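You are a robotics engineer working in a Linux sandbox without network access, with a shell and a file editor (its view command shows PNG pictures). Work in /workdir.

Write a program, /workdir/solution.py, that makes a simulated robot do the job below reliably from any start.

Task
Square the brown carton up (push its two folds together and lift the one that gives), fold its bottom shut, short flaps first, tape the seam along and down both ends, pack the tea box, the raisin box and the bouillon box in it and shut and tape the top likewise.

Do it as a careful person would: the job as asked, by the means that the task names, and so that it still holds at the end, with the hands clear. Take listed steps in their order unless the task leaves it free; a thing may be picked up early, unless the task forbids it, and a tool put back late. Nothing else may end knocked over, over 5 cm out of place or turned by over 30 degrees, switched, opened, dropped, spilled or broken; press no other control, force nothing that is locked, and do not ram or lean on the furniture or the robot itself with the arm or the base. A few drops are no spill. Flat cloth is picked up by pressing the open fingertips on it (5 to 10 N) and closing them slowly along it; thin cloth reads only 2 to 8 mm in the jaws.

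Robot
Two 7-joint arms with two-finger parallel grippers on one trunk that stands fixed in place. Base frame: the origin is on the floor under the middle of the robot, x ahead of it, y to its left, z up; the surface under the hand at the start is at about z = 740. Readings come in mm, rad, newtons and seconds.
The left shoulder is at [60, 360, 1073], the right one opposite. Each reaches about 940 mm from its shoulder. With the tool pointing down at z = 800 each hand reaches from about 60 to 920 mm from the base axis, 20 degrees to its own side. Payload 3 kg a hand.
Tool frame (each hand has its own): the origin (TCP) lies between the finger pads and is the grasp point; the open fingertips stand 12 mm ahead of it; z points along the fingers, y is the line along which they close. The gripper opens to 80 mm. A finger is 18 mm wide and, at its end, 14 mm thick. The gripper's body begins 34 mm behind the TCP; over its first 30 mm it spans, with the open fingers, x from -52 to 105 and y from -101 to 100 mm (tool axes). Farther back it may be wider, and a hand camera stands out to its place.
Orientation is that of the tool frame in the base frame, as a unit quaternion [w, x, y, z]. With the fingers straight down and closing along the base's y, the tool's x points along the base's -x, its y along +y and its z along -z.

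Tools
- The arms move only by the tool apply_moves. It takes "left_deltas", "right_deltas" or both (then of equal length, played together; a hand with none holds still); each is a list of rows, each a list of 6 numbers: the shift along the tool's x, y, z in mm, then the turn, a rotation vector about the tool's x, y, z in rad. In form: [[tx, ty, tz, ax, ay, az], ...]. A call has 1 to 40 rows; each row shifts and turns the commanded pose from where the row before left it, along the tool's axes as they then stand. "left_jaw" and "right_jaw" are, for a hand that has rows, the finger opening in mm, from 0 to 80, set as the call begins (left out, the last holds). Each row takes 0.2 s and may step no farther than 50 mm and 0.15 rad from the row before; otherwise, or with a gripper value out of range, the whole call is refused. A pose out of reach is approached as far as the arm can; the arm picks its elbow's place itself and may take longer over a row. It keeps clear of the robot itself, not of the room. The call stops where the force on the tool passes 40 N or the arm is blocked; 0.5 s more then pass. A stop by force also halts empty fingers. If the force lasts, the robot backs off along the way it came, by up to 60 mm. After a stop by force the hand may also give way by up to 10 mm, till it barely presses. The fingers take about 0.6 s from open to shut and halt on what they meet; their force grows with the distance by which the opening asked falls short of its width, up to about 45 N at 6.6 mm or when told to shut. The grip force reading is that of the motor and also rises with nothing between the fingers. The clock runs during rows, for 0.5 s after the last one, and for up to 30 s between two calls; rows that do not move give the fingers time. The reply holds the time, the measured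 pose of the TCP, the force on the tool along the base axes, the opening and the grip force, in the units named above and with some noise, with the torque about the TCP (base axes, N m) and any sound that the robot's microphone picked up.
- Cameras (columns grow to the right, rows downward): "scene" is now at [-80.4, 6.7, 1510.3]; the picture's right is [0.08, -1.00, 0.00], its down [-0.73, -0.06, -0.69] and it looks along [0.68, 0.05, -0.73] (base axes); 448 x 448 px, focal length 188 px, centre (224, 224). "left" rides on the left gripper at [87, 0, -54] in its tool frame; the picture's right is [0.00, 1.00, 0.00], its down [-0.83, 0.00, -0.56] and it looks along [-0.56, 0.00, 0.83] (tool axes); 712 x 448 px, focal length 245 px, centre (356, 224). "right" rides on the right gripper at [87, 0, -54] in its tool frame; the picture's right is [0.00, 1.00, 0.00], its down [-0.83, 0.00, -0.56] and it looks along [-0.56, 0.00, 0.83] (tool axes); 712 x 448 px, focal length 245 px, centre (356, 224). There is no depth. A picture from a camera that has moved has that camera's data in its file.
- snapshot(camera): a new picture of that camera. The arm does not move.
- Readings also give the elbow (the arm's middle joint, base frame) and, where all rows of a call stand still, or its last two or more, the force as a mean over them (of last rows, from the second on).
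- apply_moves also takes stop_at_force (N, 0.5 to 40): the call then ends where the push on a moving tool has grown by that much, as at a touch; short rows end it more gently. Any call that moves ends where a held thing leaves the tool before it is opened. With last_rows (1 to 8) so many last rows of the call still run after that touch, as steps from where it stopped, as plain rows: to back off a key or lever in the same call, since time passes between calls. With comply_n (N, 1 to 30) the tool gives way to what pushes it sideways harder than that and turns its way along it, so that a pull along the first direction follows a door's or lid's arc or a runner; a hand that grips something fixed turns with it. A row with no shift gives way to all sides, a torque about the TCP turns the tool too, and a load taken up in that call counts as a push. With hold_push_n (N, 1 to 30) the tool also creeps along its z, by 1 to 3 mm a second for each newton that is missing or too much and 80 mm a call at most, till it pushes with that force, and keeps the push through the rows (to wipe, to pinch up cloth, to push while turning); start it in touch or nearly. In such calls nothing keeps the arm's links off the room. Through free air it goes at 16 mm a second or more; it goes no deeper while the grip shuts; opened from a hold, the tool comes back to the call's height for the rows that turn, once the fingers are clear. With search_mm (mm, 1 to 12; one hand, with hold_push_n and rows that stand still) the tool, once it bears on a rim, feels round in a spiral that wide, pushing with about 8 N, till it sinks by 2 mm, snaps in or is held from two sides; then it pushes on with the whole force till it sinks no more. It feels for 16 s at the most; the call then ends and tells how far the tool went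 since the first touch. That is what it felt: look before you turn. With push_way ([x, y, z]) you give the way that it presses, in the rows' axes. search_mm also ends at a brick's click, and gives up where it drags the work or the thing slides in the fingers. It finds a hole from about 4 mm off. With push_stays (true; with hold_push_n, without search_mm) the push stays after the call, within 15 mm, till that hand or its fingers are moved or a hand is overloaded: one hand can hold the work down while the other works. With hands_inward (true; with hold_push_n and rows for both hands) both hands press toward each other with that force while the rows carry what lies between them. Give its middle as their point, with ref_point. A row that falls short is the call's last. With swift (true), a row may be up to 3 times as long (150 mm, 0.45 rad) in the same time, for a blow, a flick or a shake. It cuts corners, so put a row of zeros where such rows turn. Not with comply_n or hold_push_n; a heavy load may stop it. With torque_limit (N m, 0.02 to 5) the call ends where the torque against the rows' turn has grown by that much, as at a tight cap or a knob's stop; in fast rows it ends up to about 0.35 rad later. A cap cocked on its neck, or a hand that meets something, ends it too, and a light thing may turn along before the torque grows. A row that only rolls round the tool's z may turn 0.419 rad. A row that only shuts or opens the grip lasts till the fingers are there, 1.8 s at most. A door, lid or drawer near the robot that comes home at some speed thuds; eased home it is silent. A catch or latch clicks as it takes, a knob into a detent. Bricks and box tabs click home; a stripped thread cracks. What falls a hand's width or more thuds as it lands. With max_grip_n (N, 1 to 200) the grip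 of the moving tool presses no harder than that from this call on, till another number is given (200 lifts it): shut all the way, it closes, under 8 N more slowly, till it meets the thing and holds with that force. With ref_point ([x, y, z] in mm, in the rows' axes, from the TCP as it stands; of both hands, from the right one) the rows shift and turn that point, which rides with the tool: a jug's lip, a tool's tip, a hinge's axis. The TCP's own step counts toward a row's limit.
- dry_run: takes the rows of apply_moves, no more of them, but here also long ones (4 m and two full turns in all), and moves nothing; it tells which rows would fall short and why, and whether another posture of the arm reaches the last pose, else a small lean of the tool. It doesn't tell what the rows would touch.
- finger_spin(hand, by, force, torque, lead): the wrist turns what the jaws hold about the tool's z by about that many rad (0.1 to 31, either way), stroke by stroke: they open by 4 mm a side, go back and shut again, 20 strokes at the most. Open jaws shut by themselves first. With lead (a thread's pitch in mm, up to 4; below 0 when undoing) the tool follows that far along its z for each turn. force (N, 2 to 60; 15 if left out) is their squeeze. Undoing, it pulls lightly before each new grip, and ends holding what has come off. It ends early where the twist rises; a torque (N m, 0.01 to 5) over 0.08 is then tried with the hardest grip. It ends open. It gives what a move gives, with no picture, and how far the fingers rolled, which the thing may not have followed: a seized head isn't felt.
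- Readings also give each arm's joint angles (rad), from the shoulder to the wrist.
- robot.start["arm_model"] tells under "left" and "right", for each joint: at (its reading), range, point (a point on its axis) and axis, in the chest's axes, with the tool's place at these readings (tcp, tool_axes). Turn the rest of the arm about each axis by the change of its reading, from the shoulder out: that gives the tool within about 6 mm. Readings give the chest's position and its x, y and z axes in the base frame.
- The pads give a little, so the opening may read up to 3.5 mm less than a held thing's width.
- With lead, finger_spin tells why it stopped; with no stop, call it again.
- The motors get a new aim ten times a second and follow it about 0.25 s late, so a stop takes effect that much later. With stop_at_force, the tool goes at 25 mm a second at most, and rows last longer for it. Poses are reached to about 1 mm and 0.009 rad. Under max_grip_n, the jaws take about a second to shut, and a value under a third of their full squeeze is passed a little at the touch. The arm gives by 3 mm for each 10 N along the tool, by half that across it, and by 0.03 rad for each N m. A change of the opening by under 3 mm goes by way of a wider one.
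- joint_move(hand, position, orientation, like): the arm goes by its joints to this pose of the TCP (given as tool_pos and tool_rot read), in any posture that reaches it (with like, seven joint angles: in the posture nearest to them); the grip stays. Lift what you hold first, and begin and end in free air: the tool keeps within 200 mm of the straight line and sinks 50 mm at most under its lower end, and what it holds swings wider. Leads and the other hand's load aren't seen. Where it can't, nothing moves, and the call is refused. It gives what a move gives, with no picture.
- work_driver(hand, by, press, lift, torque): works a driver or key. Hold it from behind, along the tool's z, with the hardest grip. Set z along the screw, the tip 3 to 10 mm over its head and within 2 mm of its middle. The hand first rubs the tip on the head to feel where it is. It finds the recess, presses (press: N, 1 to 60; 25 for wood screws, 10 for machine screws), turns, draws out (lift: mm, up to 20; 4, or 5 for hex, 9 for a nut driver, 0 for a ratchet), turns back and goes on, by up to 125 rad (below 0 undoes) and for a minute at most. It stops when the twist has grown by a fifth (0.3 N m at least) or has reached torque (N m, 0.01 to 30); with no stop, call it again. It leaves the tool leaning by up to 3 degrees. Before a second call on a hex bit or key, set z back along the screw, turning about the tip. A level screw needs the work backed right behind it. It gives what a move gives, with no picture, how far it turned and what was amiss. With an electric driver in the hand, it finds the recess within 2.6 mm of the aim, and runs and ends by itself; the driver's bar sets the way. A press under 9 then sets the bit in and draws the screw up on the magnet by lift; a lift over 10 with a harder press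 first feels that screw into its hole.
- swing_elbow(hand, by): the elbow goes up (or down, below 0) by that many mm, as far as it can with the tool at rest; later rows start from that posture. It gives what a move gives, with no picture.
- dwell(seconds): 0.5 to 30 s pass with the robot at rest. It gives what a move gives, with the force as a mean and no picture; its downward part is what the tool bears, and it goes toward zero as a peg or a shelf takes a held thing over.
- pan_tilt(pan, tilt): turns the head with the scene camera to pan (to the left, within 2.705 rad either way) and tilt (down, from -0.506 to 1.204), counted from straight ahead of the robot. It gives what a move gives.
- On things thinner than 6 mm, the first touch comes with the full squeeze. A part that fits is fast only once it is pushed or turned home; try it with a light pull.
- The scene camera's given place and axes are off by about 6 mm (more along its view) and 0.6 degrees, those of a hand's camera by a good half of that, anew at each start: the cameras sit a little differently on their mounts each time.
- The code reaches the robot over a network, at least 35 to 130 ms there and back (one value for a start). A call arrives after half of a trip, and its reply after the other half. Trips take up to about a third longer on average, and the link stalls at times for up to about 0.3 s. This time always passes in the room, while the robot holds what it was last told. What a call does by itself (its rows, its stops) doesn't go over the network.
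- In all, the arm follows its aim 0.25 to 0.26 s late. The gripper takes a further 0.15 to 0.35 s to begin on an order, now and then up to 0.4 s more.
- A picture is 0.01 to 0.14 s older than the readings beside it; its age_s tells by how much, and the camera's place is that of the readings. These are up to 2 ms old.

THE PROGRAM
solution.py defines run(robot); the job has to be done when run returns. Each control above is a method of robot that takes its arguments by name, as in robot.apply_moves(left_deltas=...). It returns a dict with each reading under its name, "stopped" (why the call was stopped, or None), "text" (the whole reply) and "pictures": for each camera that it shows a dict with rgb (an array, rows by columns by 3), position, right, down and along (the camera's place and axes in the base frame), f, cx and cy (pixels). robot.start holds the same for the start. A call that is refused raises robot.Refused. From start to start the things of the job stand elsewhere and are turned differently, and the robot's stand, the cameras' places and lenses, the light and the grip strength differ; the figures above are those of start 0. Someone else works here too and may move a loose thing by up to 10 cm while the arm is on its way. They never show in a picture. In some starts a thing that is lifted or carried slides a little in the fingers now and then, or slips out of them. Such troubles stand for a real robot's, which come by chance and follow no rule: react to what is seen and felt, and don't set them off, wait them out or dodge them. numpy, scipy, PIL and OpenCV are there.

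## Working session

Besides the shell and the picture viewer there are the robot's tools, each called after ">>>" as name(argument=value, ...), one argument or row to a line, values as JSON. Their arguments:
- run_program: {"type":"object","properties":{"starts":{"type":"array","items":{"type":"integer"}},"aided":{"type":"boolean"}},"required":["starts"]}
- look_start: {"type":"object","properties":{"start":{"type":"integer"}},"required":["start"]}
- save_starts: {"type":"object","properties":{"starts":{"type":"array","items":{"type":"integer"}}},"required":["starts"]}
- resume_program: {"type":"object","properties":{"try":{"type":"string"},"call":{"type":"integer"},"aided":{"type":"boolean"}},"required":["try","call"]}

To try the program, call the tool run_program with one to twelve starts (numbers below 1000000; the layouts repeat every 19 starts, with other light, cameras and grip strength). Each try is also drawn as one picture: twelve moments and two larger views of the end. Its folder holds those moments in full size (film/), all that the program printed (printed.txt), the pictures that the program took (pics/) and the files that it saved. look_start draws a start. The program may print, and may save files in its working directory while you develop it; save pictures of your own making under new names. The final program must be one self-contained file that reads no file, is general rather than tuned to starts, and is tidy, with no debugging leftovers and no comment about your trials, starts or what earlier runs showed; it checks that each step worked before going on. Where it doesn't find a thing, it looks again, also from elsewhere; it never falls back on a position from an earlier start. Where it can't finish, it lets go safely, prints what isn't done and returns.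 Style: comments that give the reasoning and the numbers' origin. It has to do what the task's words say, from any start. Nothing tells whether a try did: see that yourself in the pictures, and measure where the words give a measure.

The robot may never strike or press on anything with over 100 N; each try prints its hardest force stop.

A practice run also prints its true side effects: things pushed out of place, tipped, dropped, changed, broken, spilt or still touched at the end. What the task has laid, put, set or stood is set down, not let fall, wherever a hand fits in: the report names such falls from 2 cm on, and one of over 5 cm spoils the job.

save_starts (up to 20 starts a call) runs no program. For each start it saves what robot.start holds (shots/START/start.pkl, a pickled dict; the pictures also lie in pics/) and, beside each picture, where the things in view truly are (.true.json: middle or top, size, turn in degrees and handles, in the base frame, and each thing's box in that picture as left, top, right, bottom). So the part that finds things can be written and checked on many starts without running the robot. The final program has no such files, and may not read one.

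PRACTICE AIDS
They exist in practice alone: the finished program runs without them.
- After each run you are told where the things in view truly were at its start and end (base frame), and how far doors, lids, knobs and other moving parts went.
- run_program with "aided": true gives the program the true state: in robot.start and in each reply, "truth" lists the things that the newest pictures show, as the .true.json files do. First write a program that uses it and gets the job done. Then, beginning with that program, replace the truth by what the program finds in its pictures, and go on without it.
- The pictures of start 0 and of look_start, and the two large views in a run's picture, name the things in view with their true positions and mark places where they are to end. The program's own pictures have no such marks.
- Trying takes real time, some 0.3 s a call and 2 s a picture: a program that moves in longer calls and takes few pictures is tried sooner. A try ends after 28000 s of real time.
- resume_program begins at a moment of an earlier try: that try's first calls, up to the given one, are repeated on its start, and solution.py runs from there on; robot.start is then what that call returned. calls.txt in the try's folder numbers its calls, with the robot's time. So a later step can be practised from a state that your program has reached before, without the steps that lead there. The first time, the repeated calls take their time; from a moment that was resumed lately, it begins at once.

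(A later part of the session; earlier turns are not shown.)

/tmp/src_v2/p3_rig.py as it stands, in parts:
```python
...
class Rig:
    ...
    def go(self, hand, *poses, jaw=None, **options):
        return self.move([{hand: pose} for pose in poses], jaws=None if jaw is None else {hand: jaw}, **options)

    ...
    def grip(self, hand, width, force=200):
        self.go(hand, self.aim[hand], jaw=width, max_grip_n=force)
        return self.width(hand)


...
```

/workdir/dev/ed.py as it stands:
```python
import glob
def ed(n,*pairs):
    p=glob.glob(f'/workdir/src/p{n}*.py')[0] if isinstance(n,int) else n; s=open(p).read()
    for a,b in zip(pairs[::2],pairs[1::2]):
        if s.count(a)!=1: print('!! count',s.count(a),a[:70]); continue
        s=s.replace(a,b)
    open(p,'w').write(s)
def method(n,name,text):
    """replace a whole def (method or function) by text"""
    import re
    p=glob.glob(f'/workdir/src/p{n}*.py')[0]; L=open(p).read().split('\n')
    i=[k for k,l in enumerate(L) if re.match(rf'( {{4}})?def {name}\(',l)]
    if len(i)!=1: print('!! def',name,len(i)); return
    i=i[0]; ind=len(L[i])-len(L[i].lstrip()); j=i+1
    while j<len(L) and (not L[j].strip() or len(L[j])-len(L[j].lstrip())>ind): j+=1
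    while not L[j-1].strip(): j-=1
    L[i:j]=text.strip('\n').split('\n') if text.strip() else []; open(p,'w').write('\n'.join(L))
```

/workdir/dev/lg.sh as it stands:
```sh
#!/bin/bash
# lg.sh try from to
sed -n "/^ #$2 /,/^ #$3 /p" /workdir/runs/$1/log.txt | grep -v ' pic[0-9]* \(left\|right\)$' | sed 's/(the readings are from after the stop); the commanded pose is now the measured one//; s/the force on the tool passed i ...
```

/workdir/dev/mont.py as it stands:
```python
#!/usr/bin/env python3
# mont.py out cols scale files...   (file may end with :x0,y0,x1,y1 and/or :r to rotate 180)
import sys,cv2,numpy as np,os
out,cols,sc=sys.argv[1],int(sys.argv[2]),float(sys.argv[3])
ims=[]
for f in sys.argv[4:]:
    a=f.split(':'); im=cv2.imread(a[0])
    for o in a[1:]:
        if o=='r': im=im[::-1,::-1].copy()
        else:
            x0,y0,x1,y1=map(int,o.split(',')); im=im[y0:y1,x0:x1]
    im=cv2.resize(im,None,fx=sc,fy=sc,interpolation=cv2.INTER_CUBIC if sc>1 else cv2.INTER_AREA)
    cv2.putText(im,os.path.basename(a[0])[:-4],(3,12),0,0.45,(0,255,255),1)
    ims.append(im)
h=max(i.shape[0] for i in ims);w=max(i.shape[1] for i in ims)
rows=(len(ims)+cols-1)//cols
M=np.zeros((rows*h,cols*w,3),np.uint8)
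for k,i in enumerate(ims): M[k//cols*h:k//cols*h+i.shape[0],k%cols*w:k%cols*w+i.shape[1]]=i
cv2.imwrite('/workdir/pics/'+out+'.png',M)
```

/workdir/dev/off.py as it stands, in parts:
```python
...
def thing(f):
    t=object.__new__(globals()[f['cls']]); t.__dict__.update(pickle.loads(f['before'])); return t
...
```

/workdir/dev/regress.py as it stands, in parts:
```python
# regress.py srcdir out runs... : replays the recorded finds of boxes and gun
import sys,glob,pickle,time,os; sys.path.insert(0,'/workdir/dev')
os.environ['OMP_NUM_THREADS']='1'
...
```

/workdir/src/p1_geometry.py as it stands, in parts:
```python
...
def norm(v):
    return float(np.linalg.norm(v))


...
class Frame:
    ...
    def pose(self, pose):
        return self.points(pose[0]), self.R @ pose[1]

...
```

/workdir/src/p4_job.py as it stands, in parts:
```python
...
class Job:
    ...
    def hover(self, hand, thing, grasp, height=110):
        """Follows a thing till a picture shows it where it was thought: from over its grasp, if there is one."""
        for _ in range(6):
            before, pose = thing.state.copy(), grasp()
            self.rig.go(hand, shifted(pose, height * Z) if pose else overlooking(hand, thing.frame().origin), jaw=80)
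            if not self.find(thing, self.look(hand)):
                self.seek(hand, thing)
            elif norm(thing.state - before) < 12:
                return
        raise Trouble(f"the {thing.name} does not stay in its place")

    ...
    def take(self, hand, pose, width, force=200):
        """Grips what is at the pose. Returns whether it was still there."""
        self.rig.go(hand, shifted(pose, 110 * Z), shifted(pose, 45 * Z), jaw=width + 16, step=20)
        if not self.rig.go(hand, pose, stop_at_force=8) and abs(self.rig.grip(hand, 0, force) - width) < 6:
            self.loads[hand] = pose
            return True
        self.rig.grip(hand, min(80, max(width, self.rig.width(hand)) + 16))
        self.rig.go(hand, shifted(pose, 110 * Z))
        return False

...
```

```bash
cd /workdir && cat > /tmp/e.py <<'E'
import sys; sys.path.insert(0,'/workdir/dev')
from ed import *
ed(4,'''            elif norm(thing.state - before) < 12:
''','''            if norm(thing.state - before) < 12:
''')
E
python3 /tmp/e.py; dev/lg.sh 102_start305 124 152 230; grep -n "take" runs/102_start305/log.txt | grep -E "TOUCH|w4[0-9]" | cut -c1-150; ls runs/102_start305/ | head -50
```

```text
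 #124 248s fetch_gun L(629,-30,933)F(-1,2,21)w80 R(833,-654,828)F(0,-1,-4)w22 | gun(877,-640,829)y-5 
 #125 252s bring_gun L(629,-29,935)F(0,2,6)w80 R(724,-258,980)w0 STOP stopped in row 17 (right hand): the held thing left the tool; the commanded pose is now the measured one | Fb=88 gun(748,-328,786)y-31t90 
 #126 254s bring_gun L(629,-30,935)F(1,-1,6)w80 R(724,-261,979)w0 | carton(687,43,866)y179t90 Fb=88 
Something slipped out of the right hand.
 #127 258s see_carton L(629,-30,935)F(0,0,5)w80 R(607,-172,1106)w0 | carton(687,44,866)y179t90 Fb=88 
  FIND#128 carton ok q[0.86] (682,-33,-2,87,90,90,91,88) err(-1.3 0.7 -1.3)
 #129 262s hover L(629,-30,936)F(-1,1,5)w80 R(833,-656,928)w80 | carton(687,43,866)y179t90 
 #130 262s hover pic33 right | carton(687,44,866)y179t90 
  FIND#130 tape gun NO q[0.0, 0.0, 0.0, 0.0, 0.0, 0.0, 0.0, 0.0, 0.0, 0.0, 0.0, 0.0, 0.0, 0.0, 0.0, 0.0, 0.0, 0.0, 0.0, 0.0, 0.03, 0.0, 0.0, 0.0, 0.04, 0.0, 0.0, 0.0, 0.0, 0.0, 0.0, 0.0, 0.0, 0.0, 0.0, 0.0, 0.0, 0.0, 0.0, 0.0, 0.0
 #131 270s seek L(629,-30,935)F(0,1,6)w80 R(833,-656,1040)w80
 #132 272s seek L(629,-30,935)F(0,0,5)w80 R(589,-431,1039)w80
  FIND#133 tape gun ok q[0.0, 0.0, 0.0, 0.0, 0.0, 0.0, 0.0, 0.0, 0.0, 0.0, 0.0, 0.0, 0.0, 0.0, 0.0, 0.0, 0.0, 0.0, 0.0, 0.0, 0.0, 0.0, 0.0, 0.0, 0.0, 0.0, 0.0, 0.0, 0.0, 0.0, 0.0, 0.0, 0.0, 0.0, 0.0, 0.0, 0.0, 0.0, 0.0, 0.0, 0.0, 
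 #134 279s hover L(629,-30,935)F(-1,0,5)w80 R(656,-333,1000)w80 | Fb=89 
  FIND#135 tape gun ok q[0.97] (746,-330,-31,7)90 err(-2.2 -2.0 -0.4)
 #136 283s take L(629,-30,935)F(0,1,6)w80 R(722,-308,810)w59
 #137 285s take L(629,-30,938)F(-1,1,6)w80 R(721,-307,770)w59 TOUCH | gun(749,-328,786)y-31t90 Bb=87 Fb=86 
 #138 287s take L(629,-30,938)F(0,1,5)w80 R(721,-308,770)w76 | gun(749,-329,786)y-31t90 
 #139 288s take R(722,-308,877)w76
 #140 290s hover L(629,-30,937)F(0,2,5)w80 R(657,-334,999)w80
  FIND#141 tape gun ok q[0.99] (746,-330,-31,7)90 err(-3.1 -1.2 -0.5)
 #142 294s take L(629,-30,937)F(0,0,6)w80 R(722,-307,809)w60
 #143 296s take L(629,-30,940)F(1,1,4)w80 R(721,-307,770)w60 TOUCH | Bb=85 Fb=85 
 #144 298s take L(629,-30,940)F(-1,1,5)w80 R(721,-307,770)w76
 #145 299s take L(629,-30,940)F(1,0,4)w80 R(722,-308,874)w76 | carton(687,43,866)y179t90 
 #146 301s hover L(630,-30,939)F(0,1,4)w80 R(656,-334,1000)w80
  FIND#147 tape gun ok q[0.97] (746,-330,-32,7)90 err(-2.9 -1.4 -0.5)
 #148 304s take L(630,-30,940)F(0,1,5)w80 R(722,-308,810)w60
 #149 307s take L(630,-30,942)F(0,0,5)w80 R(722,-307,770)w60 TOUCH
 #150 308s take L(630,-30,942)F(1,1,5)w80 R(721,-308,770)w76
 #151 309s take R(723,-307,875)w76
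 #152 311s hover R(657,-333,1000)w80 | carton(688,43,866)y179t90 
37: #25 40s take L(745,189,765)w45 | bouillon(745,189,756)y85 
175: #137 285s take L(629,-30,938)F(-1,1,6)w80 R(721,-307,770)w59 TOUCH | gun(749,-328,786)y-31t90 Bb=87 Fb=86 
182: #143 296s take L(629,-30,940)F(1,1,4)w80 R(721,-307,770)w60 TOUCH | Bb=85 Fb=85 
189: #149 307s take L(630,-30,942)F(0,0,5)w80 R(722,-307,770)w60 TOUCH
196: #155 317s take R(722,-308,770)w60 TOUCH | Bb=81 Fb=81 
203: #161 327s take R(722,-308,770)w60 TOUCH
210: #167 338s take R(723,-308,770)w60 TOUCH | Fb=78 
217: #173 348s take R(722,-309,770)w60 TOUCH | gun(750,-330,786)y-31t90 
224: #179 358s take R(722,-309,770)w60 TOUCH | Fb=76 
231: #185 369s take R(724,-309,771)w60 TOUCH
238: #191 379s take R(724,-309,770)w60 TOUCH | gun(751,-331,786)y-31t90 Bb=73 
245: #197 389s take R(724,-310,770)w60 TOUCH | Fb=73 
252: #203 400s take R(724,-310,770)w60 TOUCH | gun(751,-331,786)y-32t90 
276: #223 442s take L(636,-30,935)F(1,1,5)w80 R(725,-310,770)F(-1,0,3)w60 TOUCH | gun(752,-331,786)y-32t90 
283: #229 453s take L(637,-31,937)F(1,1,6)w80 R(725,-310,770)w60 TOUCH | Bb=87 Fb=87 
290: #235 464s take L(637,-30,939)F(1,0,5)w80 R(725,-311,770)w60 TOUCH | Fb=86 
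297: #241 474s take L(636,-30,941)F(0,0,5)w80 R(726,-309,770)w60 TOUCH
304: #247 484s take L(636,-30,942)F(0,1,5)w80 R(726,-312,770)w60 TOUCH
311: #253 494s take R(726,-312,770)w60 TOUCH | gun(754,-334,786)y-32t90 Bb=81 Fb=82 
318: #259 504s take R(728,-312,770)w60 TOUCH
325: #265 515s take R(726,-312,770)F(-1,-1,2)w60 TOUCH | Bb=79 
332: #271 525s take R(729,-312,770)w60 TOUCH | gun(755,-335,786)y-32t90 Fb=79 
339: #277 536s take R(728,-314,770)F(0,0,2)w60 TOUCH | carton(688,43,866)y178t90 gun(755,-336,786)y-32t90 
346: #283 546s take R(727,-313,770)w60 TOUCH | gun(755,-336,786)y-33t90 Bb=76 
353: #289 556s take R(728,-315,770)F(-1,0,3)w60 TOUCH | Fb=76 
379: #311 601s take L(636,-24,935)F(0,0,6)w80 R(730,-316,770)F(0,0,3)w60 TOUCH | gun(756,-337,786)y-33t90 Fb=88 
386: #317 611s take L(636,-24,937)F(-1,0,6)w80 R(730,-315,771)w60 TOUCH | gun(756,-338,786)y-33t90 Fb=87 Bb=87 
393: #323 622s take R(729,-316,770)w60 TOUCH | Fb=85 gun(757,-338,786)y-33t90 
400: #329 632s take L(636,-24,940)F(0,0,4)w80 R(731,-317,771)w60 TOUCH | Bb=84 
407: #335 642s take L(636,-23,942)F(0,2,4)w80 R(731,-316,770)w60 TOUCH
414: #341 652s take R(731,-316,770)F(0,-1,2)w60 TOUCH | gun(758,-339,786)y-33t90 Fb=82 Bb=82 
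421: #347 662s take R(732,-317,770)w60 TOUCH
428: #353 672s take R(731,-317,770)w60 TOUCH | Fb=79 
435: #359 683s take R(732,-317,770)w60 TOUCH | Bb=79 
443: #366 694s take R(732,-317,770)F(0,2,6)w47 | gun(758,-340,786)y-33t88 
602: #502 986s take L(700,298,774)w45 | bouillon(700,298,756)y90 
calls.txt
f009_bouillon.jpg
f009_carton.jpg
f009_raisin.jpg
f009_tape.jpg
f009_tea.jpg
f011_tea.jpg
f020_tea.jpg
f022_bouillon.jpg
f031_bouillon.jpg
f033_raisin.jpg
f041_raisin.jpg
f050_raisin.jpg
f053_carton.jpg
f060_carton.jpg
f067_carton.jpg
f078_carton.jpg
f085_carton.jpg
f091_carton.jpg
f097_carton.jpg
f106_carton.jpg
f118_carton.jpg
f120_tape.jpg
f128_carton.jpg
f130_tape.jpg
f133_tape.jpg
f135_tape.jpg
f141_tape.jpg
f147_tape.jpg
f153_tape.jpg
f159_tape.jpg
f165_tape.jpg
f171_tape.jpg
f177_tape.jpg
f183_tape.jpg
f189_tape.jpg
f195_tape.jpg
f201_tape.jpg
f209_carton.jpg
f219_carton.jpg
f221_tape.jpg
f227_tape.jpg
f233_tape.jpg
f239_tape.jpg
f245_tape.jpg
f251_tape.jpg
f257_tape.jpg
f263_tape.jpg
f269_tape.jpg
f275_tape.jpg
```

```bash
cd /workdir && cat > /tmp/e.py <<'E'
import sys; sys.path.insert(0,'/workdir/dev')
from ed import *
ed(4,'''        if not self.rig.go(hand, pose, stop_at_force=8) and abs(self.rig.grip(hand, 0, force) - width) < 6:
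''','''        # A touch in the last 5 is only the hand meeting the gun's handle; an earlier one is a finger on top.
        blocked = self.rig.go(hand, pose, stop_at_force=8) and self.rig.pose(hand)[0][2] > pose[0][2] + 5
        if not blocked and abs(self.rig.grip(hand, 0, force) - width) < 6:
''')
E
python3 /tmp/e.py; dev/lg.sh 102_start301 113 160 250; python3 dev/mont.py m 2 0.8 runs/102_start301/f129_tape.jpg runs/102_start301/f131_tape.jpg; ls runs/102_start301/film
```

```text
 #113 227s take L(605,-30,933)F(0,-1,17)w80 R(755,-499,814)w38
 #114 230s take L(605,-30,933)F(0,1,17)w80 R(755,-500,770)w38
 #115 231s take L(605,-30,933)F(0,0,18)w80 R(754,-499,770)F(1,0,2)w22 | gun(792,-472,769)y14 
 #116 233s fetch_gun L(605,-30,933)F(0,1,18)w80 R(757,-499,829)F(0,0,-4)w22 | gun(795,-472,828)y14 
 #117 239s bring_gun L(605,-29,936)F(-1,1,6)w80 R(819,-31,1055)w0 STOP stopped in row 25 (right hand): the held thing left the tool; the commanded pose is now the measured one | Fb=88 
 #118 241s bring_gun L(605,-30,936)F(0,1,7)w80 R(819,-31,1055)w0
Something slipped out of the right hand.
 #119 245s see_carton R(580,-172,1107)w0
  FIND#120 carton ok q[0.88] (652,-31,-1,88,92,90,90,92) err(-0.4 1.2 -0.7)
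 #121 249s hover L(605,-30,936)F(0,0,5)w80 R(754,-496,929)w80
  FIND#122 tape gun NO q[0.0, 0.0, 0.0, 0.0, 0.0, 0.0, 0.0, 0.0, 0.0, 0.0, 0.0, 0.0, 0.0, 0.0, 0.0, 0.0, 0.0, 0.0, 0.05, 0.0, 0.0, 0.08, 0.0, 0.0, 0.11, 0.0, 0.07, 0.0, 0.08, 0.0, 0.0, 0.0, 0.0, 0.0, 0.0, 0.0, 0.0, 0.0, 0.0, 0.0, 0.0, 0.0, 0.0, 0.0, 
 #123 256s seek R(752,-498,1040)w80
 #124 258s seek L(605,-30,936)F(0,0,5)w80 R(590,-429,1040)w80 | carton(656,45,866)y180t90 
  FIND#125 tape gun NO q[0.0, 0.0, 0.0, 0.0, 0.0, 0.0, 0.0, 0.0, 0.0, 0.0, 0.0, 0.0, 0.0, 0.0, 0.0, 0.0, 0.0, 0.0, 0.0, 0.0, 0.0, 0.0, 0.0, 0.0, 0.0, 0.0, 0.0, 0.0, 0.0, 0.0, 0.0, 0.0, 0.0, 0.0, 0.0, 0.0, 0.0, 0.0, 0.0, 0.0, 0.0, 0.0, 0.0, 0.0, 0.0, 
 #126 266s seek L(605,-30,936)F(-1,1,6)w80 R(622,-531,1041)w80
  FIND#127 tape gun NO q[0.0, 0.0, 0.0, 0.0, 0.0, 0.0, 0.0, 0.0, 0.0, 0.0, 0.0, 0.0, 0.0, 0.0, 0.0, 0.0, 0.0, 0.0, 0.0, 0.0, 0.0, 0.0, 0.0, 0.0, 0.0, 0.0, 0.0, 0.03, 0.0, 0.0, 0.0, 0.0, 0.0, 0.0, 0.0, 0.0, 0.0, 0.0, 0.0, 0.0, 0.0, 0.0, 0.0, 0.0, 0.0,
 #128 280s seek L(605,-30,936)F(0,1,6)w80 R(690,-600,1040)w80
  FIND#129 tape gun ok q[0.0, 0.0, 0.0, 0.0, 0.0, 0.0, 0.0, 0.0, 0.0, 0.0, 0.0, 0.0, 0.0, 0.0, 0.0, 0.0, 0.0, 0.0, 0.0, 0.0, 0.0, 0.0, 0.0, 0.0, 0.04, 0.03, 0.03, 0.0, 0.0, 0.0, 0.0, 0.0, 0.0, 0.0, 0.0, 0.0, 0.0, 0.0, 0.0, 0.0, 0.0, 0.0, 0.0, 0.0, 0.
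 #130 294s hover L(605,-30,936)F(0,-1,6)w80 R(797,-174,1001)w80
  FIND#131 tape gun ok q[0.67, 0.15, 0.33, 0.67, 0.66, 0.17, 0.67, 0.67, 0.4, 0.25, 0.24, 0.18, 0.13, 0.34, 0.28, 0.39, 0.0, 0.0, 0.23, 0.27, 0.0, 0.24, 0.32, 0.42, 0.66, 0.67, 0.21, 0.12, 0.18, 0.18, 0.58, 0.25, 0.15, 0.1, 0.08, 0.12, 0.11, 0.12, 0.
 #132 304s drag L(605,-30,936)F(0,1,6)w80 R(896,-138,916)w16 | gun(952,-133,822)y177t90 
 #133 308s drag R(925,-132,863)w16 TOUCH | carton(656,45,866)y-180t90 Bb=87 leaflet(1087,-93,873)y-99  >> the right forearm leant on something, up to 11 N
 #134 316s drag L(605,-30,938)F(0,1,5)w80 R(926,-439,858)w16 | carton(656,44,866)y180t90 gun(941,-358,767)y139t176  >> the right forearm leant on something, up to 10 N
 #135 324s drag L(605,-30,938)F(0,0,6)w80 R(688,-472,858)F(0,-2,0)w16
 #136 325s drag R(634,-486,965)w16
 #137 327s hover R(625,-458,1001)w80
  FIND#138 tape gun NO q[0.0, 0.0, 0.0, 0.0, 0.0, 0.0, 0.06, 0.0, 0.0, 0.07, 0.0, 0.0, 0.0, 0.0, 0.0, 0.0, 0.0, 0.0, 0.0, 0.0, 0.0, 0.0, 0.0, 0.0, 0.06, 0.06, 0.0, 0.0, 0.0, 0.0, 0.24, 0.21, 0.0, 0.0, 0.0, 0.0, 0.0, 0.17, 0.0, 0.0, 0.0, 0.0, 0.14, 0.
 #139 334s seek L(605,-30,938)F(-1,1,6)w80 R(625,-458,1039)w80
 #140 335s seek L(605,-30,938)F(-1,0,6)w80 R(590,-431,1039)w80
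  FIND#141 tape gun ok q[0.0, 0.0, 0.0, 0.0, 0.0, 0.0, 0.04, 0.0, 0.0, 0.0, 0.08, 0.08, 0.0, 0.0, 0.0, 0.0, 0.0, 0.0, 0.07, 0.08, 0.0, 0.0, 0.0, 0.0, 0.0, 0.0, 0.0, 0.0, 0.07, 0.0, 0.23, 0.22, 0.0, 0.0, 0.0, 0.0, 0.0, 0.18, 0.0, 0.0, 0.0, 0.0, 0.27, 
 #142 343s hover L(605,-30,938)F(0,0,5)w80 R(819,-359,1003)w80
  FIND#143 tape gun ok q[0.76] (938,-359,139,4)180 err(-2.6 -0.9 0.3)
 #144 346s drag R(899,-337,875)w16
 #145 349s drag L(605,-30,940)F(0,0,4)w80 R(918,-326,813)w16 TOUCH | gun(942,-360,769)y139t179 Bb=85 Fb=85 
 #146 358s drag R(754,-467,813)F(1,0,10)w16 | gun(795,-480,770)y167t179 
 #147 360s drag R(689,-467,813)F(-1,0,14)w16 | gun(731,-480,770)y167t179 
 #148 361s drag R(648,-487,927)w16 | carton(656,43,866)y180t90 gun(733,-481,767)y167t176 
 #149 364s hover L(605,-31,939)F(0,0,5)w80 R(621,-481,999)w80
  FIND#150 tape gun ok q[0.29, 0.0, 0.2, 0.08, 0.04, 0.34, 0.69, 0.06, 0.27, 0.42, 0.15, 0.23, 0.27, 0.27, 0.09, 0.09, 0.0, 0.11, 0.19, 0.08, 0.18, 0.0, 0.14, 0.08, 0.32, 0.09, 0.11, 0.09, 0.09, 0.24, 0.13, 0.13, 0.05, 0.15, 0.03, 0.1, 0.69, 0.06, 0.
 #151 371s hover L(605,-31,939)F(-1,1,6)w80 R(641,-464,1000)w80
  FIND#152 tape gun ok q[0.73, 0.25, 0.22, 0.12, 0.12, 0.74, 0.27, 0.73, 0.06, 0.18, 0.19, 0.24, 0.23, 0.16, 0.3, 0.12, 0.0, 0.14, 0.17, 0.15, 0.08, 0.11, 0.07, 0.1, 0.13, 0.1, 0.1, 0.14, 0.16, 0.0, 0.3, 0.1, 0.06, 0.07, 0.15, 0.06, 0.32, 0.74, 0.06,
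 #153 379s drag L(605,-31,939)F(0,1,5)w80 R(844,-526,846)w0
 #154 382s drag R(854,-524,790)F(0,1,2)w0 TOUCH
 #155 391s drag R(612,-592,790)F(3,0,8)w0 | gun(679,-486,767)y56t176 
 #156 392s drag R(600,-584,790)F(2,-2,9)w0 | gun(675,-484,767)y51t176 
 #157 393s drag L(605,-31,941)F(0,0,6)w80 R(584,-579,916)w0 | gun(674,-484,767)y50t176 
 #158 395s hover L(605,-31,941)F(0,1,6)w80 R(640,-466,1000)w80
  FIND#159 tape gun ok q[0.0, 0.0, 0.0, 0.0, 0.0, 0.0, 0.75, 0.46, 0.1, 0.14, 0.17, 0.17, 0.2, 0.11, 0.1, 0.09, 0.06, 0.09, 0.2, 0.25, 0.25, 0.13, 0.12, 0.05, 0.18, 0.08, 0.16, 0.08, 0.07, 0.18, 0.33, 0.32, 0.1, 0.08, 0.2, 0.0, 0.75, 0.36, 0.08, 0.16
 #160 398s hover L(606,-31,941)F(0,1,5)w80 R(581,-464,1000)w80
00_0s.png
01_47s.png
02_70s.png
03_108s.png
04_145s.png
05_209s.png
06_265s.png
07_382s.png
08_478s.png
09_666s.png
10_780s.png
11_894s.png
```

View /workdir/pics/m.png

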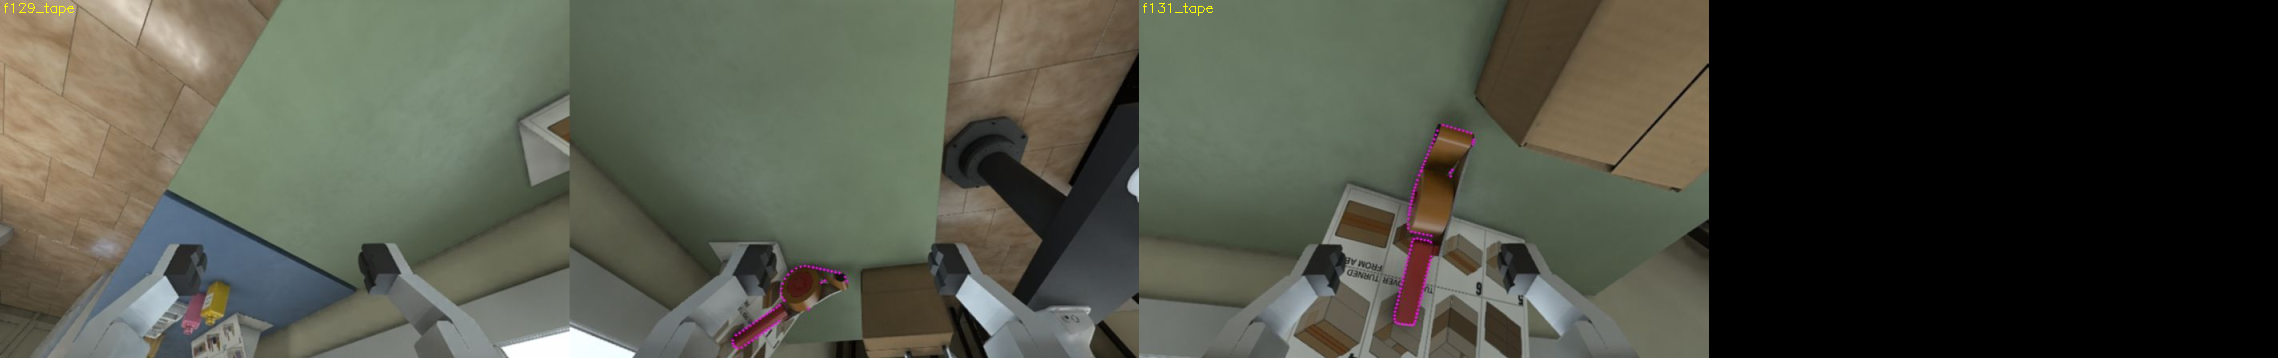

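```bash
cd /workdir && python3 dev/build.py 99 && awk 'length>120' src/*.py | wc -l
```

```text
0
```

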